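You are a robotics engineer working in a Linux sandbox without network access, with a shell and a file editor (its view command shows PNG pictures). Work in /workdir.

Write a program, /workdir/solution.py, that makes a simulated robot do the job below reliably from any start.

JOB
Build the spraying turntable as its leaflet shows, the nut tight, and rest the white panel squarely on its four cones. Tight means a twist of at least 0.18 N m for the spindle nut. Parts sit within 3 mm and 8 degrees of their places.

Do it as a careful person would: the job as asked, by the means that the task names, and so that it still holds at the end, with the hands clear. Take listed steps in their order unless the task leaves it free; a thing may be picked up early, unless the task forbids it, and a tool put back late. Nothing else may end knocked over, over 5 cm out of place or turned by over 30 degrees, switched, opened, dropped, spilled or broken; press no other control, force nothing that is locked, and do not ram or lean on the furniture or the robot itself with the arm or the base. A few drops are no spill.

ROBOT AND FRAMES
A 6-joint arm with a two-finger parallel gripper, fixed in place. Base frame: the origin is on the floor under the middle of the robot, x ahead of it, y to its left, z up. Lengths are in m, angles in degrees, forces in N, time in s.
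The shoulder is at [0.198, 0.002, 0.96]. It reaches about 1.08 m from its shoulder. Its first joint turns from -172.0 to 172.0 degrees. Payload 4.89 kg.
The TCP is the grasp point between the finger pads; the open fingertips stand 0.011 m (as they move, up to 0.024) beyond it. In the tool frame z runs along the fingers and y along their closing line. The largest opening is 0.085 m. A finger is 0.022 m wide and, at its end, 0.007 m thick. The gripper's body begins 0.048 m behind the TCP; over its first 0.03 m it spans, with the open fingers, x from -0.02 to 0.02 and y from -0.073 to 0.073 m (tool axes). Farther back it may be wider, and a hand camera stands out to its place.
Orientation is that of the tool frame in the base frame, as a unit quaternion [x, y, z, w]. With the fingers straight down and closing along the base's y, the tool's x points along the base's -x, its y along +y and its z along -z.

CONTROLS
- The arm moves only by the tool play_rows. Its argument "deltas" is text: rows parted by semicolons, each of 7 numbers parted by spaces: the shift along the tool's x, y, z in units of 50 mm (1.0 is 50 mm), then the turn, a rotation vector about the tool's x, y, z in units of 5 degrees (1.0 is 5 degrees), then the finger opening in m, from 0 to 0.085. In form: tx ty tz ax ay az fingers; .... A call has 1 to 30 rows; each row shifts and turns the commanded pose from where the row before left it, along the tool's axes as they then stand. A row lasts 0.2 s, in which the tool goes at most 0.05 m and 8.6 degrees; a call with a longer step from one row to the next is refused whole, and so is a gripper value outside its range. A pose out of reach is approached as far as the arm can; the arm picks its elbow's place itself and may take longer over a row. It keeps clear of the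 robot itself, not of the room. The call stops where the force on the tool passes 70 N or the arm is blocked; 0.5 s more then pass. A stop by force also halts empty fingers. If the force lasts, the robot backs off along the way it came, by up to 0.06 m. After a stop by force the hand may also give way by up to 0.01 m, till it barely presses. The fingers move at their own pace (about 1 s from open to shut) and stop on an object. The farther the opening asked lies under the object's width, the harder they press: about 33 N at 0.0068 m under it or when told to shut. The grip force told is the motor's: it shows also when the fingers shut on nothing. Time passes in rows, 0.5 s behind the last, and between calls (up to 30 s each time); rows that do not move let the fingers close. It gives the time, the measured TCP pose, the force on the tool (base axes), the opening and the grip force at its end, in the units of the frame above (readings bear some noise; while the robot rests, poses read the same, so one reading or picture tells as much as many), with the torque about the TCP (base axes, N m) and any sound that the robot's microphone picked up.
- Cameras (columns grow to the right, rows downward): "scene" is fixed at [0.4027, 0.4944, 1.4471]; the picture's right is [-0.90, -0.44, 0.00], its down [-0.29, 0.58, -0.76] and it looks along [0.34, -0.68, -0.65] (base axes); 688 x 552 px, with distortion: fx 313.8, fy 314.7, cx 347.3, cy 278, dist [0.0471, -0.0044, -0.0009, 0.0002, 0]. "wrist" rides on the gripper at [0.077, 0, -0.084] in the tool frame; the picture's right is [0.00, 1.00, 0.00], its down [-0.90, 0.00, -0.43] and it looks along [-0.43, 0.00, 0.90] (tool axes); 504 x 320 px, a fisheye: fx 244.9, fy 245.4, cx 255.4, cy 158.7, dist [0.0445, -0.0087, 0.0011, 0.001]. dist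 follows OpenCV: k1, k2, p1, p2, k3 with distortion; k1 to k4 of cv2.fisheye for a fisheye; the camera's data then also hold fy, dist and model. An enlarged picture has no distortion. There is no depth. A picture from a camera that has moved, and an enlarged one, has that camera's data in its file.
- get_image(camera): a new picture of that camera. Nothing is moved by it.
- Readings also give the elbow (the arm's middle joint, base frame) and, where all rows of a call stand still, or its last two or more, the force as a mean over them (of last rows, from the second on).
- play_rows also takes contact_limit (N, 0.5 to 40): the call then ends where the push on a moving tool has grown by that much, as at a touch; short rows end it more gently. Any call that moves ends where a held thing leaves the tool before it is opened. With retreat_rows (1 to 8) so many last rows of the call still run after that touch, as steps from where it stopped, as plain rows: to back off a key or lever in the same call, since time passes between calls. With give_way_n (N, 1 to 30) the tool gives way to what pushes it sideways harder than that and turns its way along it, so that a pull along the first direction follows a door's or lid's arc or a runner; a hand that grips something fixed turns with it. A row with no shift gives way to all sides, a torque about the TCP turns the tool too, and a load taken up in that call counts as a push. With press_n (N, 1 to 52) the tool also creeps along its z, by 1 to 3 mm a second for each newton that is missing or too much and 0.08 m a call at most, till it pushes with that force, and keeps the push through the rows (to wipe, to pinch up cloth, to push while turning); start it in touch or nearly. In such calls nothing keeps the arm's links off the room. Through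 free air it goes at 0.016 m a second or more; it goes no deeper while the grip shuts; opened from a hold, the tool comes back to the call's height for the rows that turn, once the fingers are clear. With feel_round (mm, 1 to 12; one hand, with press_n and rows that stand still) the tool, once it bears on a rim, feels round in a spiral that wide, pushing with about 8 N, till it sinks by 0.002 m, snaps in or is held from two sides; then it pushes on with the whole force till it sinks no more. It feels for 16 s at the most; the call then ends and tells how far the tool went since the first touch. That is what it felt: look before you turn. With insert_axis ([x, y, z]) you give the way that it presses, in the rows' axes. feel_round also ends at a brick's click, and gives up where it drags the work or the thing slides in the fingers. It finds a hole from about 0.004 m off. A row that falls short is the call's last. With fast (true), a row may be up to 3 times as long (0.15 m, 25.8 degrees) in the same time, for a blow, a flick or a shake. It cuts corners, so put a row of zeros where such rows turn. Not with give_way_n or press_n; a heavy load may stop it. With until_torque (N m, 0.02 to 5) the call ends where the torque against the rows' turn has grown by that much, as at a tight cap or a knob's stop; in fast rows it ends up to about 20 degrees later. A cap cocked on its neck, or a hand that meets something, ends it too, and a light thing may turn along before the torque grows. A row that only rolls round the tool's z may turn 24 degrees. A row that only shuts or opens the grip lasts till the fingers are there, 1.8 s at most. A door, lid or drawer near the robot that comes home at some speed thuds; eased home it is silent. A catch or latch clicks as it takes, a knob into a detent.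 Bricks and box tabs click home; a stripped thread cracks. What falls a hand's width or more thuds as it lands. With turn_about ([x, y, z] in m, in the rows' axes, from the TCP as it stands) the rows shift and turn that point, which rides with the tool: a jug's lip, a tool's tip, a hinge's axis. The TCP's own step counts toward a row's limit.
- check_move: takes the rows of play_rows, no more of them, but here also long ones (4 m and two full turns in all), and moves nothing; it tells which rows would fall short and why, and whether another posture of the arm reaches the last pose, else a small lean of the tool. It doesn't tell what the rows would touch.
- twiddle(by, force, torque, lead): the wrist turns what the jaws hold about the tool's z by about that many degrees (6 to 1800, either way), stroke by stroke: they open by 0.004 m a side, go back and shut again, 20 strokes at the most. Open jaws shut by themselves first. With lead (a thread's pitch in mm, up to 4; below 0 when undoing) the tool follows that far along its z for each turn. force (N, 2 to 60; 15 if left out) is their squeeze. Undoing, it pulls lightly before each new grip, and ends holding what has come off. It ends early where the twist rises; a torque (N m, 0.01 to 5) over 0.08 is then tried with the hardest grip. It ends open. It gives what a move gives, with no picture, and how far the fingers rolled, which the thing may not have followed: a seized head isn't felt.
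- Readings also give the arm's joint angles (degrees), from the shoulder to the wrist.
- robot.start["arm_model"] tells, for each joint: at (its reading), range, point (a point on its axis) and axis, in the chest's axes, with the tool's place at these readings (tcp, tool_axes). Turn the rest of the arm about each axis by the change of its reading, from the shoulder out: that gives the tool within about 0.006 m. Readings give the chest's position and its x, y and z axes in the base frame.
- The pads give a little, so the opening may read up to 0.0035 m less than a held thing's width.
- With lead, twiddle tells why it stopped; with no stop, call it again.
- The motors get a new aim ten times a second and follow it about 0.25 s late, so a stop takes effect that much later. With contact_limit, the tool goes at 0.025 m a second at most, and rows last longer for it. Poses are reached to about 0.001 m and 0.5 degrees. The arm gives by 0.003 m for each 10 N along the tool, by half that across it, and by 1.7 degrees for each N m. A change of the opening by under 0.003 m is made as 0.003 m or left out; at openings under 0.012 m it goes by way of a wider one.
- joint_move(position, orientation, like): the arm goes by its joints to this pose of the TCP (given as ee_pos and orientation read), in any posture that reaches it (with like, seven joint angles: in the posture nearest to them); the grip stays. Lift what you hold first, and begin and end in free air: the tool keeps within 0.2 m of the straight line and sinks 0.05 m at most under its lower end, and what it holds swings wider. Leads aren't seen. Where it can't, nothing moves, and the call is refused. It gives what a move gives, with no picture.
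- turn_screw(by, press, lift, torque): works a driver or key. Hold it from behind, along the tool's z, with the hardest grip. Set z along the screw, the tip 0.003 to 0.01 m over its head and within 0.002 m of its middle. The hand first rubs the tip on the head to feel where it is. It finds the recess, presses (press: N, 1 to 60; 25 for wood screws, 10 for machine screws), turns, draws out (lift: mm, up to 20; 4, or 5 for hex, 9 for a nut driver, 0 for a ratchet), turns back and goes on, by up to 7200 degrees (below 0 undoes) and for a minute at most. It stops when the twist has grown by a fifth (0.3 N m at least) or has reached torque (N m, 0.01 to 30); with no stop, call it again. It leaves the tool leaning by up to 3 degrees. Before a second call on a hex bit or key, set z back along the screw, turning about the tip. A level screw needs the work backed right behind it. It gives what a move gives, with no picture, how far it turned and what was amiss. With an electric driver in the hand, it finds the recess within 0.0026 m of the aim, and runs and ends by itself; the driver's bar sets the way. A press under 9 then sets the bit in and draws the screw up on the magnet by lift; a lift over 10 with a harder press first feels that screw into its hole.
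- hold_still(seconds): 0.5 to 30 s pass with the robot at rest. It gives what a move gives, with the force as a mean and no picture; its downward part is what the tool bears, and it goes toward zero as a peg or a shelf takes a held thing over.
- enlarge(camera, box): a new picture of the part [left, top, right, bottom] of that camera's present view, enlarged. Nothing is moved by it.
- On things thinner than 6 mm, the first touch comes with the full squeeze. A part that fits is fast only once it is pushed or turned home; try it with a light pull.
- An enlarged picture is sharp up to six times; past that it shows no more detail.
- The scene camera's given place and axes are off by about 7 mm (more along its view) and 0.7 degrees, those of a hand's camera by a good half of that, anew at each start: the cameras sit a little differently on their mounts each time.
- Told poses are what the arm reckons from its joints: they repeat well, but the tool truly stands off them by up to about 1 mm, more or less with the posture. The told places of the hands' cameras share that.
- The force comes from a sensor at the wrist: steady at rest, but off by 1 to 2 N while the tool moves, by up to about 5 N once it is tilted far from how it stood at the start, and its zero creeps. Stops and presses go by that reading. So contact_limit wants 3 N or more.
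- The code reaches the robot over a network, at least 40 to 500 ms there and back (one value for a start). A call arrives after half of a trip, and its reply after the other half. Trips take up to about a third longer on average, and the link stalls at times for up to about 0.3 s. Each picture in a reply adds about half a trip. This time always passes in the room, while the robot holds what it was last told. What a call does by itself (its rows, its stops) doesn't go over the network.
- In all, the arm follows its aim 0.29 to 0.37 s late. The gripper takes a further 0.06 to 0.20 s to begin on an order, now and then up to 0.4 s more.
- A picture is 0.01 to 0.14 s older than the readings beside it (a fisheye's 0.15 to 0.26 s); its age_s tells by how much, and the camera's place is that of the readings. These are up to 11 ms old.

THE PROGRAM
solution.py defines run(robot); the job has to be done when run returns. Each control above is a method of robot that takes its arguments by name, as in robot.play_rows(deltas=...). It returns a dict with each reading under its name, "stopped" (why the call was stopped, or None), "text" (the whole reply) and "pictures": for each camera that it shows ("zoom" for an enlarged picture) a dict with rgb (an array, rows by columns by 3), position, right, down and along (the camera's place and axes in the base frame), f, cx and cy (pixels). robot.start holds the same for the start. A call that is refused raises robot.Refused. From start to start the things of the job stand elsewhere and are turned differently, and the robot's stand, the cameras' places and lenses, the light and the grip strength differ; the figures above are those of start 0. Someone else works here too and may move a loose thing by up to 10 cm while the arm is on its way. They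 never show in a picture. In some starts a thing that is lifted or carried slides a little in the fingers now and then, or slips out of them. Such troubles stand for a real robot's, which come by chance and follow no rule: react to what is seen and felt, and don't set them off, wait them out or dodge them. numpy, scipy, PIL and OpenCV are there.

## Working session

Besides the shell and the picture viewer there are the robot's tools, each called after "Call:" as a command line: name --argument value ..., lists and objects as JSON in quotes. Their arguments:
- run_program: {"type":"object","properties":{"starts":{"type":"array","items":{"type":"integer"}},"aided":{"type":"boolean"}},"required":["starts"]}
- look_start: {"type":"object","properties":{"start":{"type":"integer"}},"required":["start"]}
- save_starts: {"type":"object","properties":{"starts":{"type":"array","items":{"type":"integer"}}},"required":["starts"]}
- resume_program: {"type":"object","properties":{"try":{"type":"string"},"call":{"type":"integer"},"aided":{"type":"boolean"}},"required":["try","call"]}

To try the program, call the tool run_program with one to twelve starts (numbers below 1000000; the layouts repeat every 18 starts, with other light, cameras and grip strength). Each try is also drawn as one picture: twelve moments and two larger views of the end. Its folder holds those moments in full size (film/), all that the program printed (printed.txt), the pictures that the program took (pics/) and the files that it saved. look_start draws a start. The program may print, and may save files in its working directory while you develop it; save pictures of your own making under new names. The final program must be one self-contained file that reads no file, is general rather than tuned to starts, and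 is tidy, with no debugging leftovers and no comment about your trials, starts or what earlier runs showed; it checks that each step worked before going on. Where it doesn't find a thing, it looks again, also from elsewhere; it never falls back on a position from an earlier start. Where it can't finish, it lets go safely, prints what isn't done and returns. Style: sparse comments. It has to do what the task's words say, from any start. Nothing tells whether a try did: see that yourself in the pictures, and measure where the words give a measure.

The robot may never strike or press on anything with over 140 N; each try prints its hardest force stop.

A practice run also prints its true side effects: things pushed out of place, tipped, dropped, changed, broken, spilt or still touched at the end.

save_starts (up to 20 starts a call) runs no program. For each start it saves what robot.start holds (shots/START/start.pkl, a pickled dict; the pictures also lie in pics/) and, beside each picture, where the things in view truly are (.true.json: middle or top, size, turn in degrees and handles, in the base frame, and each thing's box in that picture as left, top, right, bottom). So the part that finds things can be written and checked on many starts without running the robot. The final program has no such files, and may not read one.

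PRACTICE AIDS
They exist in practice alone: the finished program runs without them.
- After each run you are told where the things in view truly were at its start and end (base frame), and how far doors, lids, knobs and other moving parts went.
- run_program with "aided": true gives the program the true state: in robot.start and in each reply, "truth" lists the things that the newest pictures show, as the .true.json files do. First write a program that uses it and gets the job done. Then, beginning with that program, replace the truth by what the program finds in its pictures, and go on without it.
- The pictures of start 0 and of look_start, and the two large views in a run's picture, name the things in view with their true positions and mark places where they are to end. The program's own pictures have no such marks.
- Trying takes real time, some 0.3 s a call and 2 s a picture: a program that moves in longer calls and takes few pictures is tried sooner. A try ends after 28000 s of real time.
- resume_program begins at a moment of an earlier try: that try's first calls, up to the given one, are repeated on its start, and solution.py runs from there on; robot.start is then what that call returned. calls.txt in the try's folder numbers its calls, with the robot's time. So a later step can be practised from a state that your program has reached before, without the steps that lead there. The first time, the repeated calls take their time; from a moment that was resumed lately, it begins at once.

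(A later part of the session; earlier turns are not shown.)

```bash
cd /workdir && sed -n 420,900p solution.py
```

```text
                found.append(view.eye + drop * np.array([*middle, -1]) - UP * 12 * MM)
    same = [place for place in found if norm(place - found[0]) < 0.05]
    return np.median(same, axis=0) if same else None


def calibrate(sightings, mount):
    """Corrects `mount` from views of the base, each with its own fitted pose; returns the base's pose."""
    traces = [Trace(BASE, pose, view, 0.6 * MM) for view, pose in sightings]
    first, old = sightings[0][1], mount.copy()

    def misses(values):
        mount[:] = old @ frame(values[:3], values[3:6])
        pose = first @ frame(values[6:9], values[9:])
        return np.concatenate([trace.misses(pose) for trace in traces])

    spread = np.r_[np.full(3, 8 * MM), np.full(3, DEG), np.full(3, 20 * MM), np.full(3, 3 * DEG)]
    values = np.zeros(12)
    for outlier in (10 * MM, MM, 0.3 * MM):
        values = solve(misses, np.concatenate([trace.weights for trace in traces]), values, spread, outlier)
    if np.median(np.abs(misses(values))) > 0.5 * MM:
        mount[:] = old
        return None
    return first @ frame(values[6:9], values[9:])


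# Telling the parts

Palette = namedtuple('Palette', 'board base')
SURE = 0.55
TILTS = {
    'caster': (25, 50, 70, 90, 115, 140, 175),
    'bush': (25, 99),
    'platter': (10, 20, 30, 42),
    'collar': (20, 40, 65, 90),
    'nut': (20, 40, 65, 90, 140, 175),
    'cone': (25, 90, 108),
    'panel': (12, 24, 36),
}


class Thing:
    """A part at a pose, and how well the pictures matched it."""

    def __init__(self, kind, pose, match=0.0):
        self.kind, self.shape, self.pose, self.match = kind, SHAPES[kind], pose, match

    @property
    def middle(self):
        return apply(self.pose, UP * self.shape.height / 2)

    @property
    def skin(self):
        return apply(self.pose, self.shape.skin)

    def gap_to(self, other):
        return min(norm(other.skin - point, axis=1).min() for point in self.skin[::5])

    def touches(self, other):
        """Whether the two would overlap, and so cannot both be real."""
        return any(a.shape.holds(apply(inv(a.pose), b.middle + grid(6 * MM, 6 * MM, 6 * MM))).any()
                   or norm(a.middle - b.middle) < 18 * MM for a, b in ((self, other), (other, self)))

    def reversed(self):
        """Its pose, end for end."""
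        return self.pose @ frame(UP * self.shape.height, (np.pi, 0, 0))

    def tidied(self):
        """The same part, right way up if both faces are alike and with a round one's y axis level."""
        pose = self.reversed() if self.kind in ('collar', 'panel') and self.pose[2, 2] < 0 else self.pose
        if tilt(pose) < 4 * DEG:
            pose = upright(self.middle - UP * self.shape.height / 2, heading(pose) * (self.kind in FLAT))
        elif self.kind not in FLAT:
            pose = tipped(pose[:3, 3], np.arctan2(pose[1, 2], pose[0, 2]), tilt(pose))
        return Thing(self.kind, pose, self.match)


def of_kind(kind, things):
    return [thing for thing in things if thing.kind == kind]


def likeliest(things, count=1):
    return sorted(things, key=lambda thing: -thing.match)[:count]


def distinct(things):
    kept = []
    for thing in sorted(things, key=lambda thing: (thing.kind not in FLAT, -thing.match)):
        if not any(thing.touches(other) for other in kept):
            kept.append(thing)
    return kept


def tone_rings(shape, pose, view, scales=(0.2, 0.45, 0.7)):
    """The picture's tones along scaled copies of the shape's outline."""
    points, _ = outline(shape, pose, view, whole=True)
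    hull = cv2.convexHull(view.pixel(apply(pose, points)).astype(np.float32))[:, 0]
    middle = (hull.min(axis=0) + hull.max(axis=0)) / 2
    return view.sample(view.tones, middle + (hull - middle) * np.array(scales)[:, None, None])


def stands_out(thing, view):
    """How far the colours on the part are from those round it, from 0 to 0.5."""
    inside = tone_rings(thing.shape, thing.pose, view).reshape(-1, 1, 3)
    around = tone_rings(thing.shape, thing.pose, view, np.linspace(1.3, 2.2, 8)).reshape(-1, 3)
    unlike = norm((inside - around) @ np.transpose([(2, 0, -2), (1, -2, 1), (0, 0.7, 0)]), axis=2)
    return np.minimum(np.percentile(unlike, 8, axis=1), 0.5).mean()


def colour_suits(kind, pose, view, palette):
    """The tones of the board and the base in `palette` stand in for a white balance."""
    shape = SHAPES[kind]
    tones = tone_rings(shape, pose, view)
    if np.percentile((tones - palette.base) @ (1, 0, -1), 75) < 0.17:
        return False
    _, green, blue = np.median(tones[-1], axis=0)
    yellow = green - blue - palette.board @ (0, 1, -1)
    if kind in ('cone', 'nut'):
        return yellow > 0.12 or (kind == 'nut' and green > np.log(250))
    if kind == 'panel':
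        out = circle(np.arange(4) * 90 * DEG)[:, None]
        sides = (out + np.cross(UP, out) * np.linspace(-0.7, 0.7, 5)[:, None] + UP) * shape.half
        beside = view.sample(view.tones, view.pixel(apply(pose, sides + out * 14 * MM)))[..., 2]
        return yellow < -0.05 and blue > np.median(beside, axis=1).max() + 0.05
    return yellow < 0.2


def busy_spots(view, level, known=()):
    """Places at that height where edges of many directions meet, as they do on any small part, `known` ones aside."""
    field = edge_field(cv2.GaussianBlur(view.tones, (0, 0), 1), 0.07)
    for thing in known:
        hull = cv2.convexHull(view.pixel(thing.skin).round().astype(np.int32))
        cv2.polylines(field, [hull], True, (0, 0), 7)
        if thing.kind not in FLAT:
            cv2.fillConvexPoly(field, hull, (0, 0))
    ahead = view.rays(view.size[None] / 2)[0]
    blur = 7 * MM / view.grain(view.eye + ahead * (level - view.eye[2]) / ahead[2])
    busy = cv2.GaussianBlur(norm(field, axis=2), (0, 0), blur) - norm(cv2.GaussianBlur(field, (0, 0), blur), axis=2)
    peaks = (busy > 0.12) & (busy == cv2.dilate(busy, np.ones((int(4 * blur) | 1,) * 2)))
    pixels = np.argwhere(peaks)[:, ::-1].astype(float)
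    if not len(pixels):
        return []
    rays = view.rays(pixels)
    spots = view.eye + rays * (level - view.eye[2]) / rays[:, 2:]
    return [spot for spot in spots if view.shows(spot + grid(15 * MM, 15 * MM, 15 * MM)).all()]


def on_ray(shape, view, spot, floor, attitude=np.eye(4)):
    """The shape resting on the floor in that attitude, with its middle on the camera's ray to the spot."""
    pose = attitude @ frame(-UP * shape.height / 2)
    level = floor - apply(pose, shape.skin)[:, 2].min()
    return shifted(pose, view.eye + (spot - view.eye) * (level - view.eye[2]) / (spot[2] - view.eye[2]))


def standing_part(kinds, view, spot, floor, palette):
    """The small part that stands at the spot, as a list of one or none."""
    found = []
    for kind in kinds:
        shape = SHAPES[kind]
        guess, = seek(shape, [on_ray(shape, view, spot, floor)], view, grid(0.016, 0.016, 1.2 * MM), 1.2 * MM)
        if colour_suits(kind, guess, view, palette):
            found.append(Thing(kind, *fit(shape, guess, [view], (2, 2, 1))))
    return [thing for thing in likeliest(found) if thing.match > SURE]


def part_anyhow(kind, views, spot, floor, palette, covers=()):
    """Parts of that kind near the spot in whatever attitude fits the views, the likeliest first."""
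    shape, first, guesses = SHAPES[kind], views[0], []
    size = max(shape.radius, shape.height / 2)
    step = size / 25 + 0.6 * MM

    def refined(guess):
        pose, match = fit(shape, guess, [first], (3, 3, 3), (8, 8, 8), 1.5 * step, covers)
        if kind == 'platter':
            pose, = seek(shape, spun(pose, range(0, 180, 3)), first, np.zeros((1, 3)), step, most=300)
        if len(views) > 1:
            ray = apply(pose, UP * shape.height / 2) - first.eye
            pose, = seek(shape, [pose], views[1], ray / norm(ray) * np.arange(-45, 20)[:, None] * MM, 2 * MM, covers)
            for reach in (2 * step, step):
                pose, match = fit(shape, pose, views, (3, 3, 3), (8, 8, 8), reach, covers)
        return [Thing(kind, pose, match)] if match > 0.2 and colour_suits(kind, pose, first, palette) else []

    floors = floor - 0.02 * np.arange(4 if kind in FLAT else 1)
    for angle in np.array([0, *TILTS[kind]]) * DEG:
        ways = np.arange(0, 360 if angle else 1, 30 if kind == 'panel' else 10) * DEG
        poses = [on_ray(shape, first, spot, level, attitude) for level in floors for way in ways
                 for attitude in spun(frame(turn=circle(way) * angle), range(0, 180, 8) if kind == 'panel' else [0])]
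        guesses += seek(shape, poses, first, grid(*[size / 2 + 0.01] * 2, step), step, count=3 * len(views), most=60)
    found = [thing for guess in guesses for thing in refined(guess)]
    if kind not in FLAT:
        for thing in likeliest(found, 2):
            found += refined(*seek(shape, [thing.reversed()], first, grid(6 * MM, 6 * MM, step), step))
    return [thing.tidied() for thing in distinct(found)]


def part_in_hand(held, view):
    """The held part as the view shows it: first allowing for the fingers' play, then a slide, then a swivel."""
    shape, was, axes = held.shape, view.tool @ held.pose, view.tool[:3, :3]
    pad = frame(apply(view.tool, UP * 0.015))
    swivelled = [pad @ frame(turn=axes[:, 1] * angle * DEG) @ inv(pad) @ was for angle in range(-40, 41, 5)]
    best = Thing(held.kind, held.pose, 0.0)
    for poses, sideways, down in (([was], 0, [0]), ([was], 2, range(-3, 17)), (swivelled, 8, range(-8, 15))):
        shifts = np.vstack([grid(sideways * MM, 3 * MM, MM) + UP * depth * MM for depth in down]) @ axes.T
        guesses = seek(shape, poses, view, shifts, MM, count=4, most=120)
        pose, match = max((fit(shape, guess, [view], (1, 1.5, 1.5), (0.5, 1 + sideways / 2, 1.5), axes=axes)
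                           for guess in guesses), key=lambda entry: entry[1])
        if match > best.match + 0.05:
            best = Thing(held.kind, inv(view.tool) @ pose, match)
        if best.match > held.match - 0.08:
            break
    return best


def flat_parts(kind, view, places, palette):
    """Candidates for the platter or the panel among the places."""
    shape, middle = SHAPES[kind], places.mean(axis=0)
    yaws = np.arange(0, 180, 6) * DEG if kind == 'panel' else [0.0]
    scores = np.array([rate(shape, upright(middle, yaw), view, places - middle, 5 * MM, most=60) for yaw in yaws])
    found = []
    for _ in range(4):
        turn, place = np.unravel_index(scores.argmax(), scores.shape)
        scores[:, norm(places - places[place], axis=1) < 0.04] = -1
        spins = np.arange(-4, 5, 2) if kind == 'panel' else np.arange(0, 180, 5)
        guess, = seek(shape, [upright(places[place], yaws[turn] + spin * DEG) for spin in spins], view,
                      grid(6 * MM, 6 * MM, 2 * MM), 2 * MM, most=150)
        pose, match = fit(shape, guess, [view], (4, 4, 0), (0, 0, 3), 3 * MM)
        if match > 0.4 and colour_suits(kind, pose, view, palette):
            found.append(Thing(kind, pose, match))
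    return found


# Moving

def hand_boxes(gap):
    """The hand as boxes (middles and half sizes) in the tool frame."""
    side, tip = gap / 2 / MM, fingertip(gap) / MM
    spans = [((-20, 20), (-73, 73), (-95, -48)),
             ((-40, 40), (-42, 42), (-190, -85)),
             ((-55, 55), (-55, 55), (-300, -190)),
             ((62, 98), (-16, 16), (-125, -78)),
             ((-57, -35), (-20, 20), (-125, -84))]
    for sign in (-1, 1):
        for width, thick, low, high in ((11, 8, 0, 7), (11, 14, 7, 38), (19, 40, 38, 72)):
            spans.append(((-width, width), sorted((sign * side, sign * (side + thick))), (tip - high, tip - low)))
    spans = np.array(spans) * MM
    return spans.mean(axis=2), np.ptp(spans, axis=2) / 2


def hand_corners(gap):
    middles, halves = hand_boxes(gap)
    return (middles[:, None] + halves[:, None] * list(itertools.product((-1, 1), repeat=3))).reshape(-1, 3)


def clearance(tool, gap, points):
    middles, halves = hand_boxes(gap)
    local = apply(inv(tool), points)
    local = local[(np.abs(local[:, :2]).max(axis=1) < 0.11) & (local[:, 2] < 0.04)]
    return norm(np.maximum(np.abs(local[:, None] - middles) - halves, 0), axis=2).min(initial=1.0)


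class Arm:
    """Rows add to the commanded pose, so that is tracked here as `aim`."""

    OPEN = 0.085
    REACH = 0.903
    WRIST = 0.242
    HOUSING = 0.07
    GIVE = 0.35 * MM

    def __init__(self, robot):
        self.robot, self.state = robot, robot.start
        self.aim, self.gap = self.pose, self.OPEN
        self.mount = np.eye(4)
        self.fisheye = View(robot.start['pictures']['wrist'], self.mount, self.pose, self.gap)
        self.shoulder = np.add(robot.start['chest position'], robot.start['arm_model']['point'][0])

    @property
    def pose(self):
        return frame(self.state['ee_pos'], Rotation.from_quat(self.state['orientation']).as_rotvec())

    @property
    def opening(self):
        return self.state['finger_gap']

    def overreach(self, pose):
        return norm(apply(pose, -UP * self.WRIST) - self.shoulder) - self.REACH

    def within_reach(self, pose):
        """The pose, drawn level towards the robot as far as needed."""
        for _ in range(4):
            inward = (self.shoulder - pose[:3, 3]) * (1, 1, 0)
            pose = shifted(pose, inward / norm(inward) * max(0.0, self.overreach(pose)))
        return pose

    def wrist_joints(self, pose):
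        """Where the three wrist joints stand, from the hand to the forearm's end."""
        last = apply(pose, -UP * self.WRIST)
        x, y, _ = last - self.shoulder
        left = circle(np.arctan2(y, x) + np.arctan2(np.sqrt(max(0.0, x * x + y * y - 0.134 ** 2)), 0.134))
        link = np.cross(left, pose[:3, 2])
        middle = last + 0.1 * link / norm(link)
        return np.array([last, middle, middle - 0.127 * left])

    def steps(self, start, end, pace, eased=False, swing=8 * DEG):
        """Poses along a straight line, turning the way that the last joint allows."""
        bearing = self.state['joint angles'][0] * DEG
        yaws = [bearing + wrap(heading(pose) - bearing) for pose in (start, end)]
        leans = [Rotation.from_rotvec(-yaw * UP) * Rotation.from_matrix(pose[:3, :3])
                 for yaw, pose in zip(yaws, (start, end))]
        lean = (leans[1] * leans[0].inv()).as_rotvec()
        length = max(norm(end[:3, 3] - start[:3, 3]) / pace, (abs(yaws[1] - yaws[0]) + norm(lean)) / swing)
        count = max(1, int(np.ceil(length * (1.5 if eased else 1))))
        for share in np.arange(1, count + 1) / count:
            if eased:
                share = share * share * (3 - 2 * share)
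            pos = start[:3, 3] + share * (end[:3, 3] - start[:3, 3])
            turn = Rotation.from_rotvec(lean * share) * leans[0]
            yield upright(pos, yaws[0] + share * (yaws[1] - yaws[0])) @ frame(turn=turn.as_rotvec())

    def path(self, goals, *pacing):
        poses = [self.aim]
        for goal in goals:
            poses += self.steps(poses[-1], goal, *pacing)
        return poses

    def rows(self, poses):
        rows = []
        for step in (inv(a) @ b for a, b in zip(poses, poses[1:])):
            turn = Rotation.from_matrix(step[:3, :3]).as_rotvec(degrees=True)
            rows.append(' '.join(f'{value:.5f}' for value in (*step[:3, 3] / 0.05, *turn / 5, self.gap)))
        return '; '.join(rows)

    def can_move(self, *goals):
        reply = self.robot.check_move(deltas=self.rows(self.path(goals, 0.2, False, 45 * DEG)))
        return 'every row is in reach' in reply['text']

    def move(self, *goals, gap=None, **options):
        """Goes through the poses in straight lines; False if it was stopped on the way."""
        self.gap = self.gap if gap is None else gap
        poses = self.path(goals, 0.045, not options)
        for first in range(0, len(poses) - 1, 30):
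            leg = poses[first:first + 31]
            self.state = self.robot.play_rows(deltas=self.rows(leg), **options)
            self.aim = leg[-1]
            if self.state['stopped'] or norm(self.pose[:3, 3] - self.aim[:3, 3]) > 12 * MM:
                self.halted(leg)
                return False
        return True

    def halted(self, leg):
        """After a stop the commanded pose lies on the rows' line, as far along as the tool got."""
        line = [pose for a, b in zip(leg, leg[1:]) for pose in self.steps(a, b, 0.25 * MM)]
        here = self.pose
        self.aim = min(line, key=lambda pose: norm(pose[:3, 3] - here[:3, 3]))
        if norm(self.aim[:3, 3] - here[:3, 3]) > 3 * MM:
            self.aim = here

    def grip(self, gap):
        self.move(self.aim, gap=gap)

    def press(self, force, **options):
        """Pushes along the fingers for a moment, then takes the push off."""
        self.move(*[self.aim] * 8, press_n=force, **options)
        self.aim = self.pose @ frame(UP * force * self.GIVE)
        self.move(self.pose)

    def rest(self, seconds=0.5):
        """Comes to rest in free air, so that the next move makes up for this one's error."""
        self.state = self.robot.hold_still(seconds=seconds)
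        self.aim = self.pose

    def look(self):
        return View(self.robot.get_image(camera='wrist')['pictures']['wrist'], self.mount, self.pose, self.opening)

    def camera_at(self, tool):
        return tool @ inv(self.fisheye.tool) @ self.fisheye.camera

    def zoom(self, points):
        """An enlarged picture that holds the points."""
        size = self.fisheye.size
        pixels = np.clip(project(self.fisheye.lens, self.camera_at(self.pose), points), 0, size)
        middle = (pixels.min(axis=0) + pixels.max(axis=0)) / 2
        half = np.maximum(np.ptp(pixels, axis=0) / 2, 20)
        box = np.r_[np.maximum(middle - half, 0), np.minimum(middle + half, size)]
        reply = self.robot.enlarge(camera='wrist', box=[int(round(edge)) for edge in box])
        return View(reply['pictures']['zoom'], self.mount, self.pose, self.opening)

    def close_up(self, thing, margin):
        ring = circle(np.arange(12) * 30 * DEG) * (thing.shape.radius + margin)
        ends = min(margin, 6 * MM)
        return self.zoom(apply(thing.pose, np.vstack([ring - UP * ends, ring + UP * (thing.shape.height + ends)])))


# The job

# How many; width in the fingers; heights of the grip and the fingertips over the part's foot;
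# height of its seat over the board; how far it slides to get there. All in mm, in the leaflet's order.
Spec = namedtuple('Spec', 'count width grip tips seat way')
KIT = {
    'caster': Spec(5, 22, 13, 8, 16, 7),
    'bush': Spec(1, 18, 36, 20, 16, 76),
    'platter': Spec(1, 36.4, 18, 10.5, 41, 51),
    'collar': Spec(1, 28, 5, 1.5, 68, 24),
    'nut': Spec(1, 30, 10, 4, 83, 9),
    'cone': Spec(4, 22, 14, 4, 49.5, 11),
    'panel': Spec(1, 56, 9, 2, 99.5, 0),
}
NUT_HOME, NUT_PITCH, NUT_TORQUE = 76 * MM, 1.25, 0.26
# The board, the leaflets' stand behind it and the wall at the bench's right end, measured from the turntable's base.
BOARD = np.array([(-0.175, -0.425), (0.155, 0.425)])
BOARD_THICKNESS = 9 * MM
BOARD_EDGES = np.vstack([np.linspace((x, BOARD[0, 1], 0), (x, BOARD[1, 1], 0), 300) for x in BOARD[:, 0]])
LEAFLETS = grid(0.12, 0.5, 0.015) @ [(0.4, 0, 1), (0, 1, 0), (0, 0, 0)] + (0.22, 0, 0.12)
WALL = -0.6
LOW, TRAVEL = 0.072, 0.118  # heights that clear the loose parts, and the turntable too
SQUEEZE = 11 * MM
LEANS = (-40 * DEG, 58 * DEG)
Grasp = namedtuple('Grasp', 'tool width gap')


@functools.cache
def holds_on(kind):
    """Tool poses in the part's frame, the widths they take, and what speaks against each (mm)."""
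    spec, height, found = KIT[kind], SHAPES[kind].height, []
    usual = spec.grip - spec.tips
    leans = [*range(-40, 57, 4)] + ([] if kind in FLAT else [*range(70, 320, 10)])
    alongs, asides = (range(-75, 76, 25), [0]) if kind == 'panel' else ([0], (0, -6, 6))
    for lean, depth, along, aside in itertools.product(leans, {usual, 7, 4.5, 2.5}, alongs, asides):
        if lean and depth > 7:
            continue
        pads = frame((aside * MM, 0, depth * MM - fingertip(spec.width * MM)))
        jut = max(0.0, depth * np.cos(lean * DEG) + 11 * abs(np.sin(lean * DEG)) + 1 - spec.grip)
        bother = 12 * (lean != 0) + 6 * abs(wrap(lean * DEG)) + 25 * (lean > 60)
        found.append((hand((along * MM, 0, spec.grip * MM), 0, lean * DEG) @ pads, spec.width * MM,
                      bother + abs(usual - depth) + 0.7 * jut + 0.3 * abs(along) + 1.5 * abs(aside)))
    if kind not in FLAT:
        for side, aside in itertools.product((-1, 1), (0, -5, 5)):
            pads = frame((aside * MM, 0, 5 * MM - fingertip(height)))
            found.append((frame(UP * height / 2, (side * np.pi / 2, 0, 0)) @ pads, height, 60 + abs(aside)))
    spins = spun(np.eye(4), range(0, 360, 180 if kind == 'panel' else 15))
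    return [(spin @ tool, width, cost) for spin in spins for tool, width, cost in found]


def ranked_holds(thing):
    ranked = []
    for tool, width, cost in holds_on(thing.kind):
        tool = thing.pose @ tool
        if tool[2, 2] < -0.45 and abs(tool[2, 1]) < 0.6:
            cost += 14 * (np.pi - tilt(tool)) + 40 * abs(tool[2, 1]) + 2 * abs(heading(tool))
            ranked.append((tool, width, cost * MM))
    return sorted(ranked, key=lambda entry: entry[2])


def next_hold(thing):
    """Roughly the hand's pose for taking a part up again, leaning if the part has to be stood up."""
    above = thing.middle + UP * 0.015
    if abs(thing.pose[2, 2]) > 0.7:
        return hand(above)
    way = np.arctan2(thing.pose[1, 2], thing.pose[0, 2])
    return hand(above, way + np.pi, -36 * DEG) if abs(way) > 75 * DEG else hand(above, way, 52 * DEG)


class Job:
    def __init__(self, robot):
        self.robot, self.arm = robot, Arm(robot)
        self.base = self.palette = None
        self.loose, self.built = [], []
        self.held = None  # posed in the tool frame
        self.tight = False
        self.tried = []  # where picks were begun
        self.felt = []  # where the fingers met something unseen
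        self.bumps = 0

    @property
    def floor(self):
        return self.base[2, 3]

    def ground(self, points):
        """The height of the board, or beside it of the table."""
        flat = apply(inv(self.base), points)[..., :2]
        beside = np.any((flat < BOARD[0] - 4 * MM) | (flat > BOARD[1] + 4 * MM), axis=-1)
        return self.floor - BOARD_THICKNESS * beside
```

```bash
cd /workdir && sed -n 900,1531p solution.py | head -c 29000
```

```text
        return self.floor - BOARD_THICKNESS * beside

    def placed(self, kind):
        return of_kind(kind, self.built)

    def wanted(self, kind):
        return KIT[kind].count - len(self.placed(kind))

    def seats(self, kind):
        """The free seats for that part: the farthest first, those with a loose part beside them last."""
        if kind in ('cone', 'panel'):
            carriers, spots = [thing.pose for thing in self.placed('platter')], PEGS if kind == 'cone' else [(0, 0)]
        else:
            carriers, spots = [self.base], SOCKETS if kind == 'caster' else [(0, 0)]
        seats = [upright([*apply(carrier, [*np.multiply(spot, MM), 0])[:2], self.floor + KIT[kind].seat * MM],
                         heading(carrier) + np.pi / 2 * (kind == 'platter')) for carrier in carriers for spot in spots]
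        return sorted((seat for seat in seats if all(apart(seat, thing.pose) > 0.015 for thing in self.placed(kind))),
                      key=lambda seat: (any(norm(thing.middle - seat[:3, 3]) < 0.04 for thing in self.loose),
                                        -seat[0, 3]))

    # Keeping clear

    def obstacles(self, without=None):
        things = [thing.skin for thing in self.loose + self.built if thing is not without]
        return np.vstack([apply(self.base, LEAFLETS), apply(self.base, BASE.skin), *things, *self.felt])

    def bulk(self, tool):
        points = hand_corners(self.arm.gap)
        return apply(tool, np.vstack([points, self.held.skin]) if self.held else points)

    def lifted(self, tool, height=TRAVEL):
        return shifted(tool, UP * (self.floor + height - self.bulk(tool)[:, 2].min()))

    def off_wall(self, tool):
        """The shift that keeps the hand and the wrist clear of the wall; zero if they are."""
        if self.base is None:
            return np.zeros(3)
        away = self.base[:3, 1]
        nearest = np.vstack([self.bulk(tool), self.arm.wrist_joints(tool) - away * self.arm.HOUSING])
        return away * max(0.0, WALL + 0.02 + 0.05 * self.bumps - apply(inv(self.base), nearest)[:, 1].min())

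    def drawn_in(self, tool):
        tool = self.arm.within_reach(tool)
        return shifted(tool, self.off_wall(tool))

    def workable(self, tool, points):
        arm, joints = self.arm, self.arm.wrist_joints(tool)
        return (abs(heading(tool)) < 106 * DEG and arm.overreach(self.lifted(tool)) < 0
                and not self.off_wall(tool).any() and joints[:, 2].min() > self.floor + arm.HOUSING + 0.03
                and norm(points[:, None] - joints, axis=2).min() > arm.HOUSING + 0.01)

    def route(self, start, end):
        """The poses that lead from one to the other, turning only where the wall leaves room."""
        aside = max(map(self.off_wall, self.arm.steps(start, end, 0.1)), key=norm)
        return [shifted(pose, aside) for pose in (start, end) if norm(aside) > 5 * MM] + [end]

    def can_reach(self, tool):
        start = self.lifted(self.arm.aim)
        return self.arm.can_move(start, *self.route(start, self.lifted(tool)), tool)

    def go(self, *goals):
        """Moves through free air, and makes sure that what was held still is."""
        if self.arm.move(*goals):
            self.check_grip()
            return
        self.bumps += any(word in (self.arm.state['stopped'] or '') for word in ('blocked', 'force'))
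        self.arm.rest(1)
        self.check_grip()
        raise (Trouble if self.bumps > 1 else Setback)('the arm was stopped on its way')

    def creep(self, goal, limit=5):
        """Moves slowly; False if that ended at a touch."""
        done = self.arm.move(goal, contact_limit=limit)
        self.check_grip()
        return done

    def check_grip(self):
        if self.held and self.arm.opening < self.arm.gap + SQUEEZE - 6 * MM:
            lost, self.held = Thing(self.held.kind, self.arm.pose @ self.held.pose), None
            self.loose.append(self.settled(lost))
            raise Setback(f'the {lost.kind} slipped out')

    def rise(self, height=TRAVEL):
        if self.bulk(self.arm.aim)[:, 2].min() < self.floor + height - 2 * MM:
            self.go(self.lifted(self.arm.aim, height))

    def safe_height(self, least=TRAVEL):
        return max(least, TRAVEL, *(thing.skin[:, 2].max() - self.floor + 0.02 for thing in self.loose))

    def travel(self, tool, height=None, gap=None):
        """Crosses the board to above the pose, and there goes down till its lowest point is at that height."""
        level = self.safe_height(height or TRAVEL)
        self.rise(level)
        if gap is not None and abs(gap - self.arm.gap) > MM:
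            self.arm.grip(gap)
        down = [self.lifted(tool, height)] if height and height < level else []
        self.go(*self.route(self.arm.aim, self.lifted(tool, level)), *down)
        self.arm.rest()

    def low_way(self, tool):
        """Poses that lead to above the pose at the low height, round whatever is taller, or None."""
        arm, held, points = self.arm, self.held, self.obstacles()
        tall = points[points[:, 2] > self.floor + LOW - 0.015]
        size = norm(held.skin - held.middle, axis=1).max()

        def room(pose):
            return min(clearance(pose, arm.opening, tall), norm(tall - apply(pose, held.middle), axis=1).min() - size)

        start, end = self.lifted(arm.aim, LOW), self.lifted(tool, LOW)
        bends = [shifted(end, 0.08 * side) for side in circle(np.arange(12) * 30 * DEG)]
        for via in [end, *sorted(bends, key=lambda bend: apart(bend, start))]:
            way = [start, *self.route(start, via), end]
            if (all(room(pose) > 0.015 for a, b in zip(way, way[1:]) for pose in arm.steps(a, b, 0.01))
                    and self.workable(via, points) and arm.can_move(*way)):
                return way[1:]
        return None

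    def carry(self, tool, height):
        """Travels with the held part, low if there is a way, so that it cannot fall far."""
        way = height <= LOW and self.low_way(tool)
        if not way:
            self.travel(tool, height)
            return
        self.rise(LOW)
        self.go(*way, self.lifted(tool, height))
        self.arm.rest()

    def approach(self, tool, *heights):
        """Comes down on the pose in stages, between the fingers' planes; False at a touch."""
        way = UP - tool[:3, 1] * tool[2, 1]
        for height in heights:
            if not self.creep(shifted(tool, way / way[2] * height)):
                return False
            self.arm.rest()
        return True

    # Getting the bearings

    def hover(self, pose):
        self.go(*self.route(self.arm.aim, self.drawn_in(pose)))
        self.arm.rest()

    def find_base(self):
        arm = self.arm
        high = max(arm.aim[2, 3], arm.shoulder[2] + 0.2)
        for bearing in np.array([0, -15, 15, 35]) * DEG:
            self.go(shifted(arm.aim, UP * (high - arm.aim[2, 3])))
            self.hover(hand([*(arm.shoulder + 0.5 * circle(bearing))[:2], high], bearing))
            rough = blue_disc(arm.look())
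            if rough is not None:
                self.hover(hand(rough + UP * 0.22))
                rough = blue_disc(arm.look())
            if rough is not None and self.calibrate(rough):
                return
        raise Trouble('the turntable base was not found')

    def calibrate(self, rough):
        """Views from several sides give both the base's pose and the camera's true place on the hand."""
        arm, sightings = self.arm, []
        guesses = [upright(rough, yaw * DEG) for yaw in range(-36, 36, 3)]
        for offset, yaw, lean in (((0, 0, 160), 0, 0), ((50, 0, 150), 0, 20), ((0, 20, 150), 80, 0),
                                  ((-90, 0, 140), 0, -25), ((0, -20, 150), -80, 0), ((0, 70, 150), 0, 0)):
            self.hover(hand(rough + np.multiply(offset, MM), yaw * DEG, lean * DEG))
            view = arm.zoom(rough + UP * 0.016 + circle(np.arange(12) * 30 * DEG) * 0.097)
            pose, = seek(BASE, guesses, view, grid(0.02, 0.02, 1.5 * MM), 2 * MM)
            for reach in (3 * MM, 1.5 * MM):
                pose, match = fit(BASE, pose, [view], (5, 5, 5), (0.5, 0.5, 3), reach)
            if match > 0.5:
                sightings.append((view, pose))
                guesses = [sightings[0][1]]
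        pose = calibrate(sightings, arm.mount) if len(sightings) >= 5 else None
        if pose is None:
            return False
        self.base = upright(pose[:3, 3], wrap(heading(pose), 72 * DEG))
        view = sightings[0][0]
        rings = [apply(self.base, circle(np.arange(60) * 6 * DEG) * radius + UP * 0.014) for radius in (0.093, 0.03)]
        self.palette = Palette(*np.median(view.sample(view.tones, view.pixel(rings)), axis=1))
        return True

    # Finding the parts

    def support(self, spot):
        """The height of what a part at that spot would rest on."""
        plumb = np.array([*spot[:2], self.ground(spot)]) + UP * np.arange(51)[:, None] * MM
        carriers = [(thing.shape, thing.pose) for thing in self.loose + self.built if thing.kind in FLAT]
        inside = [shape.holds(apply(inv(pose), plumb)) for shape, pose in carriers + [(BASE, self.base)]]
        return plumb[np.any(inside, axis=0), 2].max(initial=plumb[0, 2])

    def spots(self, view, known=()):
        found = busy_spots(view, self.floor + 12 * MM, known)
        return [spot for spot in found if -0.25 < apply(inv(self.base), spot)[0] < 0.16]

    def standing_parts(self, view):
        kinds = [kind for kind in KIT if kind not in FLAT and self.wanted(kind)]
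        return [thing for spot in self.spots(view) if norm((spot - self.base[:3, 3])[:2]) > 0.098
                for thing in standing_part(kinds, view, spot, self.ground(spot), self.palette)]

    def survey(self, nudge=0.0):
        """Looks over the whole board, then more closely for whatever is not standing on it."""
        arm, small, flat, tiles = self.arm, [], [], []
        self.rise()
        arm.grip(arm.OPEN)
        here = apply(inv(self.base), arm.aim[:3, 3])[1]
        for aside in np.array([-0.32, 0.0, 0.32]) * (-1 if here > 0 else 1):
            self.hover(hand(apply(self.base, (-0.07 + nudge, 0.9 * aside + nudge, 0.33))))
            kinds = [kind for kind in FLAT if self.wanted(kind)]
            if kinds:
                view = arm.look()
                places = apply(self.base, grid(0.17, 0.17, 5 * MM) + (-0.02, aside, 0))
                places = places[norm(places - self.base[:3, 3], axis=1) > 0.1]
                flat += [thing for kind in kinds for thing in flat_parts(kind, view, places, self.palette)]
            for tile in itertools.product((-0.135, 0.07), (aside - 0.08, aside + 0.08), (0.02,)):
                tiles.append(arm.zoom(apply(self.base, tile + grid(0.13, 0.11, 0.01))))
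                small += self.standing_parts(tiles[-1])
        sure = [thing for kind in FLAT for thing in likeliest(of_kind(kind, flat)) if thing.match > SURE]
        found, former = distinct(small + sure), self.loose + distinct(flat)
        self.loose = [thing for kind in KIT for thing in likeliest(of_kind(kind, found), self.wanted(kind))]
        for kind in filter(self.missing, KIT):
            self.search(kind, self.hints(kind, former, tiles, thorough=nudge != 0))

    def missing(self, kind):
        return self.wanted(kind) - len(of_kind(kind, self.loose))

    def is_new(self, thing):
        return not any(thing.touches(other) for other in self.loose + self.built)

    def hints(self, kind, former, views, thorough):
        """Where a missing part was or may be, what looks like it in any attitude, its seats, the turntable's foot."""
        yield from of_kind(kind, former)
        if kind not in FLAT:
            leads = [(view, spot) for view in views for spot in self.spots(view, self.loose + self.built)]
            alike = [Thing(kind, thing.pose, thing.match + stands_out(thing, view)) for view, spot in leads
                     for thing in part_anyhow(kind, [view], spot, self.support(spot), self.palette)]
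            yield from distinct(filter(self.is_new, alike))[:8 if thorough else 1 + self.missing(kind)]
        if kind == self.next_step():
            yield from (Thing(kind, seat) for seat in self.seats(kind))
            if thorough:
                yield from (Thing(kind, self.base @ frame(0.105 * way)) for way in circle(np.arange(18) * 20 * DEG))

    def may_be_loose(self, thing):
        return thing.kind in FLAT or self.is_new(thing) or self.seated(thing)

    def search(self, kind, hints):
        for hint in filter(self.may_be_loose, hints):
            self.loose += likeliest(filter(self.may_be_loose, self.examine(hint)))
            if not self.missing(kind):
                return

    def covers(self):
        return [(thing.shape, thing.pose) for thing in self.built] + [(BASE, self.base)]

    def examine(self, hint):
        """Looks closely from two sides for the part near where it is thought to be."""
        arm, views = self.arm, []
        size = 1.3 * max(hint.shape.radius, hint.shape.height / 2) + 0.015
        spot = apply(inv(self.base), hint.middle) * (1, 1, 0)
        if 0.08 < norm(spot) < 0.14:  # the turntable's rim would hide it
            spot += 0.06 * spot / norm(spot)
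        above = apply(self.base, np.minimum(spot, (0.12, 1, 1)))
        height = self.safe_height(1.6 * size)
        for yaw in np.array([-50, 50]) * DEG:
            self.travel(self.drawn_in(self.lifted(hand(above, yaw), height)), height, arm.OPEN)
            views.append(arm.zoom(hint.middle + circle(np.arange(8) * 45 * DEG) * size))
        found = part_anyhow(hint.kind, views, hint.middle, hint.skin[:, 2].min(), self.palette, self.covers())
        return [thing for thing in found if thing.skin[:, 2].min() > self.ground(thing.middle) - 0.012
                and thing.match > max(0.42, 0.68 - min(stands_out(thing, view) for view in views))]

    def measure(self, thing, view, margin, spin, least=SURE):
        """Refines a part's pose if the view shows it within `margin` and `spin` degrees; False if not."""
        shape, level = thing.shape, tilt(thing.pose) < DEG
        poses = spun(thing.pose, range(-spin, spin + 1, 2) if thing.kind in FLAT else [0])
        step = shape.radius / 50 + 0.6 * MM
        guess, = seek(shape, poses, view, grid(margin, margin, step), step, most=300 if thing.kind in FLAT else 90)
        turn = (0, 0, 2 * (thing.kind in FLAT)) if level else (2, 2, 3)
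        pose, match = fit(shape, guess, [view], (2, 2, 0.4), turn, covers=self.covers())
        if match < least or not colour_suits(thing.kind, pose, view, self.palette):
            return False
        thing.pose = pose
        return True

    def follow_platter(self):
        """The platter turns freely, so its pegs are measured anew."""
        (old,), cones = self.placed('platter'), self.placed('cone')
        shape = platter([any(norm(apply(old.pose, [*peg * MM, 0])[:2] - cone.middle[:2]) < 0.015 for cone in cones)
                         for peg in PEGS])
        covers = [(thing.shape, thing.pose) for thing in self.loose if apart(thing.pose, old.pose) < shape.radius]
        for yaw in np.array([0, 60, -60]) * DEG:
            self.travel(hand(old.middle + circle(yaw) * 0.03, yaw), gap=self.arm.OPEN)
            view = self.arm.close_up(old, 4 * MM)
            guess, = seek(shape, spun(old.pose, range(-90, 90)), view, np.zeros((1, 3)), 1.5 * MM, covers, most=2000)
            pose, match = fit(shape, guess, [view], (0.5, 0.5, 0.3), (0, 0, 2), covers=covers)
            if match > SURE:
                turned = upright(old.pose[:3, 3], heading(pose)) @ inv(old.pose)
                for thing in [old, *cones]:
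                    thing.pose = turned @ thing.pose
                return
        raise Setback('the pegs were not seen')

    # Picking up

    def hidden(self, thing, tool):
        """The share of the part that the turntable hides from the hand camera."""
        skin = thing.skin
        lines = sightlines(skin[::len(skin) // 20], self.arm.camera_at(tool)[:3, 3])
        return np.any([shape.holds(apply(inv(pose), lines)) for shape, pose in self.covers()], axis=(0, 2)).mean()

    def best_grasp(self, thing):
        points, edges, skin, rated = self.obstacles(thing), apply(self.base, BOARD_EDGES), thing.skin, []
        for tool, width, cost in ranked_holds(thing):
            corners = apply(tool, hand_corners(width))
            if ((corners[:, 2] - self.ground(corners)).min() < 0.8 * MM or not self.workable(tool, points)
                    or min(clearance(tool, width, edges), clearance(tool, width + 3 * MM, skin)) < 0.8 * MM):
                continue
            for play in (14 * MM, 6 * MM):
                room = min(clearance(shifted(tool, UP * above), width + play, points) for above in (0, 0.02, 0.04))
                if room > 1.5 * MM:
                    cost += 0.03 * self.hidden(thing, tool) - min(room, 10 * MM) - play
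                    rated.append((cost, Grasp(tool, width, width + play)))
                    break
            if len(rated) >= 40:
                break
        rated.sort(key=lambda entry: entry[0])
        return next((grasp for _, grasp in rated if self.can_reach(grasp.tool)), None)

    def locate(self, thing):
        """Measures the part from above, and notes any neighbour that has come near."""
        grasp = self.best_grasp(thing)
        if grasp:
            self.travel(grasp.tool, gap=grasp.gap)
            view = self.arm.close_up(thing, 0.015 if thing.kind in FLAT else 0.05)
            if self.measure(thing, view, 0.015, 90 if thing.kind == 'platter' else 10):
                self.loose += filter(self.is_new, self.standing_parts(view))
                return
        found = self.examine(thing)
        if not found:
            raise Setback(f'the {thing.kind} is no longer there')
        thing.pose = min(found, key=lambda other: norm(other.middle - thing.middle)).pose

    def pick(self, thing):
        """Takes the part into the fingers; False if there is no way to reach it."""
        arm = self.arm
        self.tried.append(thing.middle)
        self.locate(thing)
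        grasp = self.best_grasp(thing)
        if not grasp:
            return False
        tool, width, gap = grasp
        hold = inv(thing.pose) @ tool
        self.travel(tool, self.bulk(tool)[:, 2].min() - self.floor + 0.055, gap)
        least = SURE - 0.1 * (tilt(thing.pose) > DEG)
        if (not self.measure(thing, arm.close_up(thing, 6 * MM), 5 * MM, 2, least)
                and self.hidden(thing, arm.pose) < 0.3):
            raise Setback(f'the {thing.kind} is no longer there')
        tool = thing.pose @ hold
        if not self.approach(tool, 0.05, 8 * MM, 0):
            self.felt += [apply(arm.pose, (0, side * (gap / 2 + 4 * MM), fingertip(gap))) for side in (-1, 1)]
            raise Setback(f'the fingers met something beside the {thing.kind}')
        arm.grip(width - SQUEEZE)
        if abs(arm.opening - width + MM) > 3.5 * MM:
            arm.grip(gap)
            raise Setback(f'the {thing.kind} was missed')
        self.loose.remove(thing)
        self.held, self.felt = self.as_gripped(thing), []
        return True

    def as_gripped(self, thing):
        """The part in the tool frame, measured while it still rests on what it was found on."""
        shape, tool, level = thing.shape, self.arm.pose, tilt(thing.pose) < DEG
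        view = self.arm.close_up(thing, 6 * MM)
        guess, = seek(shape, [thing.pose], view, grid(4 * MM, 4 * MM, 0.5 * MM), 0.7 * MM)
        turn = (0, 0.3, thing.kind in FLAT) if level else (3, 3, 3)
        pose, match = fit(shape, guess, [view], (1, 1, 0.2), turn, axes=tool[:3, :3])
        if match < 0.4 and level:  # hidden for now; it has to show clearly before it goes in
            pose, match = thing.pose, SURE + 0.1
        return Thing(thing.kind, inv(tool) @ pose, match)

    def make_room(self, thing):
        """Moves the nearest neighbour away."""
        self.felt = []
        near = [other for other in self.loose if other is not thing and thing.gap_to(other) < 0.06]
        if not any(map(self.pick, sorted(near, key=thing.gap_to))):
            raise Setback(f'the {thing.kind} cannot be reached')
        self.set_down()

    def check_hold(self):
        """Looks whether the part has slid or turned in the fingers; False if the view does not tell."""
        held = self.held
        self.check_grip()
        view = self.arm.close_up(Thing(held.kind, self.arm.pose @ held.pose), 0.012)
        seen = part_in_hand(held, view)
        if seen.match < min(held.match - 0.1, SURE):
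            return False
        held.pose = seen.pose
        return True

    def resting_lean(self):
        """The lean of the hand that stands the held part upright or, if that is too far, lays it level."""
        x, y, z = self.held.pose[:3, 2]
        lean = 0.0 if abs(y) > 0.7 else np.arctan2(x, -z)
        if abs(lean - np.clip(lean, *LEANS)) > 20 * DEG:
            lean -= np.sign(lean) * np.pi / 2
        return np.clip(lean, *LEANS)

    def set_down(self):
        """Puts the held part on a free piece of the board."""
        arm, held, lean = self.arm, self.held, self.resting_lean()
        points, radius = self.obstacles(), max(held.shape.radius, held.shape.height / 2)
        spots = apply(self.base, grid(0.13 - radius, 0.39 - radius, 0.025) - (0.02, 0, 0))
        rooms = np.array([norm((points - spot)[:, :2], axis=1).min() - radius for spot in spots])
        cornered = np.maximum(0, WALL + 0.34 - apply(inv(self.base), spots)[:, 1])
        used = np.sum(norm(spots[:, None] - self.tried, axis=2) < 0.04, axis=1)
        costs = 0.03 * norm(spots - arm.aim[:3, 3], axis=1) + 0.3 * cornered + 0.01 * used - np.minimum(rooms, 0.06)
        rated = []
        for index in [index for index in np.argsort(costs) if rooms[index] > 0.01][:30]:
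            for yaw in np.arange(-90, 91, 30) * DEG:
                tool = hand((0, 0, 0), yaw, lean)
                tool = self.lifted(shifted(tool, spots[index] - apply(tool, held.middle)), 0)
                both = tool, next_hold(Thing(held.kind, tool @ held.pose))
                now, later = (min(0.02, clearance(pose, arm.opening + 14 * MM, points)) for pose in both)
                if now > 4 * MM and all(self.workable(pose, points) for pose in both):
                    rated.append((costs[index] - now - 2 * later + 0.002 * abs(yaw), tool))
        for _, tool in sorted(rated, key=lambda entry: entry[0]):
            if self.can_reach(tool):
                self.carry(tool, 0.025)
                self.approach(tool, -6 * MM)
                self.loose.append(self.settled(Thing(held.kind, arm.pose @ held.pose).tidied()))
                self.let_go()
                return
        raise Trouble(f'there is no room to set the {held.kind} down')

    def settled(self, thing):
        """Where a part that has left the fingers is expected to rest."""
        pose = thing.pose if tilt(thing.pose) > 30 * DEG else upright(thing.pose[:3, 3], heading(thing.pose))
        drop = apply(pose, thing.shape.skin)[:, 2].min() - self.support(thing.middle)
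        return Thing(thing.kind, shifted(pose, -UP * drop))

    def let_go(self):
        self.held = None
        self.arm.grip(self.arm.gap + SQUEEZE + 10 * MM)

    # Putting in place

    def turned_seat(self, seat):
        """The seat, turned about its axis to where the hand has the most room."""
        held, points, rated = self.held, self.obstacles(), []
        for turned in spun(seat, range(0, 360, 180 if held.kind in FLAT else 10)):
            tool = turned @ inv(held.pose)
            above = points[points[:, 2] > apply(tool, hand_corners(self.arm.opening))[:, 2].min()]
            room = clearance(tool, self.arm.opening + 10 * MM, above)
            merit = min(room, 10 * MM) - 0.002 * abs(heading(tool)) + self.workable(tool, points)
            rated.append((merit, turned))
        return max(rated, key=lambda entry: entry[0])[1]

    def insert(self, seat):
        """Lowers the held part till it is home, feeling round if it bears on a rim."""
        arm, way = self.arm, KIT[self.held.kind].way * MM

        def to_go():
            return (arm.pose @ self.held.pose - seat)[2, 3]

        for feel in ({}, {'feel_round': 3}, {'feel_round': 6}):
            self.approach(seat @ inv(self.held.pose), way + 10 * MM, way + 4 * MM)
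            tool = seat @ inv(self.held.pose)
            for _ in range(4):
                self.creep(shifted(tool, -UP * 3 * MM))
                before = to_go()
                if self.held.kind == 'panel':
                    return True
                if before > 1.5 * MM:
                    arm.press(8, **feel)
                    self.check_grip()
                if to_go() < 1.5 * MM:
                    return True
                if before - to_go() < MM:
                    break
                tool = shifted(arm.aim, -UP * to_go())
            self.check_hold()
            if to_go() < 3.5 * MM:
                return True
            self.creep(shifted(arm.aim, UP * (way + 10 * MM - to_go())), 15)
        return False

    def install(self):
        """Puts the held part on its seat, or down for a better grip."""
        kind, spec = self.held.kind, KIT[self.held.kind]

        def fit_to_place(limit):
            return kind == 'panel' or tilt(self.held.pose) > np.pi - limit

        if fit_to_place(6 * DEG):
            seat = self.turned_seat(self.seats(kind)[0])
            self.carry(seat @ inv(self.held.pose), (spec.seat + spec.way + 25) * MM)
            if self.check_hold() and fit_to_place(10 * DEG) and self.insert(seat):
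                self.let_go()
                self.confirm(Thing(kind, seat))
                return
        self.set_down()

    def sits(self, thing):
        """Looks from above whether the part is at that pose."""
        self.rise(thing.pose[2, 3] + thing.shape.height - self.floor + 0.012)
        self.arm.rest()
        view = self.arm.close_up(thing, 8 * MM)
        turn = (0, 0, 2 * (thing.kind in FLAT))
        covers = [cover for cover in self.covers() if cover[0] is not thing.shape or thing.kind == 'cone']
        pose, match = fit(thing.shape, thing.pose, [view], (2, 2, 2), turn, 3 * MM, covers)
        if thing.kind == 'platter':  # its turn is free
            thing.pose = upright(thing.pose[:3, 3], heading(pose))
        off = np.abs(apply(pose, thing.shape.skin) - thing.skin).max()
        return match > SURE and off < 2.2 * MM

    def confirm(self, thing):
        if self.sits(thing):
            self.built.append(thing)
            return
        found = likeliest(filter(self.may_be_loose, self.examine(thing)))
        self.loose += found or [thing]
        if not found:
            raise Setback(f'the {thing.kind} is not on its seat')

    def seated(self, thing):
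        """The part as it sits on a free seat, or None if it is on none."""
        for seat in self.seats(thing.kind):
            if thing.kind == 'nut':
                seat[2, 3] = np.clip(thing.pose[2, 3], self.floor + NUT_HOME, seat[2, 3])
            square = thing.kind != 'panel' or abs(wrap(heading(thing.pose) - heading(seat), np.pi)) < 3 * DEG
            if norm((thing.pose - seat)[:3, 3]) < 2.5 * MM and tilt(thing.pose) < DEG and square:
                return Thing(thing.kind, upright(seat[:3, 3], heading(thing.pose)))
        return None

    def tighten(self):
        arm, spec, (nut,) = self.arm, KIT['nut'], self.placed('nut')
        tool = hand(nut.pose[:3, 3] + UP * (spec.tips * MM + fingertip(spec.width * MM)))
        self.travel(tool, gap=(spec.width + 10) * MM)
        if not self.approach(tool, 0.015, 0):
            raise Setback('the fingers did not get round the nut')
        for _ in range(6):
            arm.state = self.robot.twiddle(by=1800, torque=NUT_TORQUE, lead=NUT_PITCH)
            if arm.state['stopped']:
                break
        twisted = 'torque asked for' in (arm.state['stopped'] or '')
        arm.gap = arm.opening
        arm.rest()
        nut.pose[2, 3] = self.floor + NUT_HOME
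        self.tight = self.sits(nut) and twisted
        if not self.tight:
            self.built.remove(nut)
            self.loose.append(nut)
            raise Setback('the nut did not go tight')

    # The steps

    def next_step(self):
        """The first of the leaflet's steps that is still open, or None."""
        for kind in KIT:
            if self.wanted(kind):
                return kind
            if kind == 'nut' and not self.tight:
                return 'tightening'
        return None

    def fit_one(self, kind):
        if kind in ('cone', 'panel'):
            self.follow_platter()
        for nudge in (0.04, -0.04):
            if not of_kind(kind, self.loose):
                self.survey(nudge)
        things = sorted(of_kind(kind, self.loose), key=lambda thing: (
            sum(norm(thing.middle
```

```bash
cd /workdir && tail -n 75 solution.py
```

```text
            if kind == 'nut' and not self.tight:
                return 'tightening'
        return None

    def fit_one(self, kind):
        if kind in ('cone', 'panel'):
            self.follow_platter()
        for nudge in (0.04, -0.04):
            if not of_kind(kind, self.loose):
                self.survey(nudge)
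        things = sorted(of_kind(kind, self.loose), key=lambda thing: (
            sum(norm(thing.middle - place) < 0.015 for place in self.tried), apart(thing.pose, self.base)))
        if not things:
            raise Trouble(f'the {kind} was not found')
        thing = next(filter(self.seated, things), None)
        if thing:
            self.loose.remove(thing)
            self.built.append(self.seated(thing))
        elif self.pick(things[0]):
            self.install()
        else:
            self.make_room(things[0])

    def take_stock(self):
        if self.held:
            self.set_down()
        if self.base is None:
            self.find_base()
        self.survey()

    def build(self):
        attempts, in_doubt = Counter(), True
        while step := self.next_step():
            stage = step, len(self.built)
            if attempts[stage] >= 16:
                raise Trouble(f'the {step} failed again and again')
            try:
                if in_doubt:
                    self.take_stock()
                if step == 'tightening':
                    self.tighten()
                else:
                    self.fit_one(step)
                in_doubt = False
            except (Setback, self.robot.Refused) as setback:
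                print(f'Looking again: {setback}.')
                in_doubt = True
            attempts[stage] += 1

    def withdraw(self):
        """Puts down whatever is held, if need be right where it is, and takes the hand clear."""
        failures = (Setback, Trouble, self.robot.Refused)
        with contextlib.suppress(*failures):
            if self.held and not self.bumps:
                self.set_down()
        with contextlib.suppress(*failures):
            if self.held:
                self.arm.move(self.lifted(self.arm.aim, -BOARD_THICKNESS), contact_limit=5)
                self.let_go()
            if self.base is not None:
                self.rise(0.2)

    def undone(self):
        parts = [f'{self.wanted(kind)} x {kind}' for kind in KIT if self.wanted(kind)]
        return parts + ['tightening the nut'] * (not self.tight)


def run(robot):
    job = Job(robot)
    try:
        job.build()
    except Exception as trouble:
        print(f'Stopped: {trouble}.')
    job.withdraw()
    print(f'Not done: {", ".join(job.undone())}.' if job.undone() else 'The turntable is built.')
```

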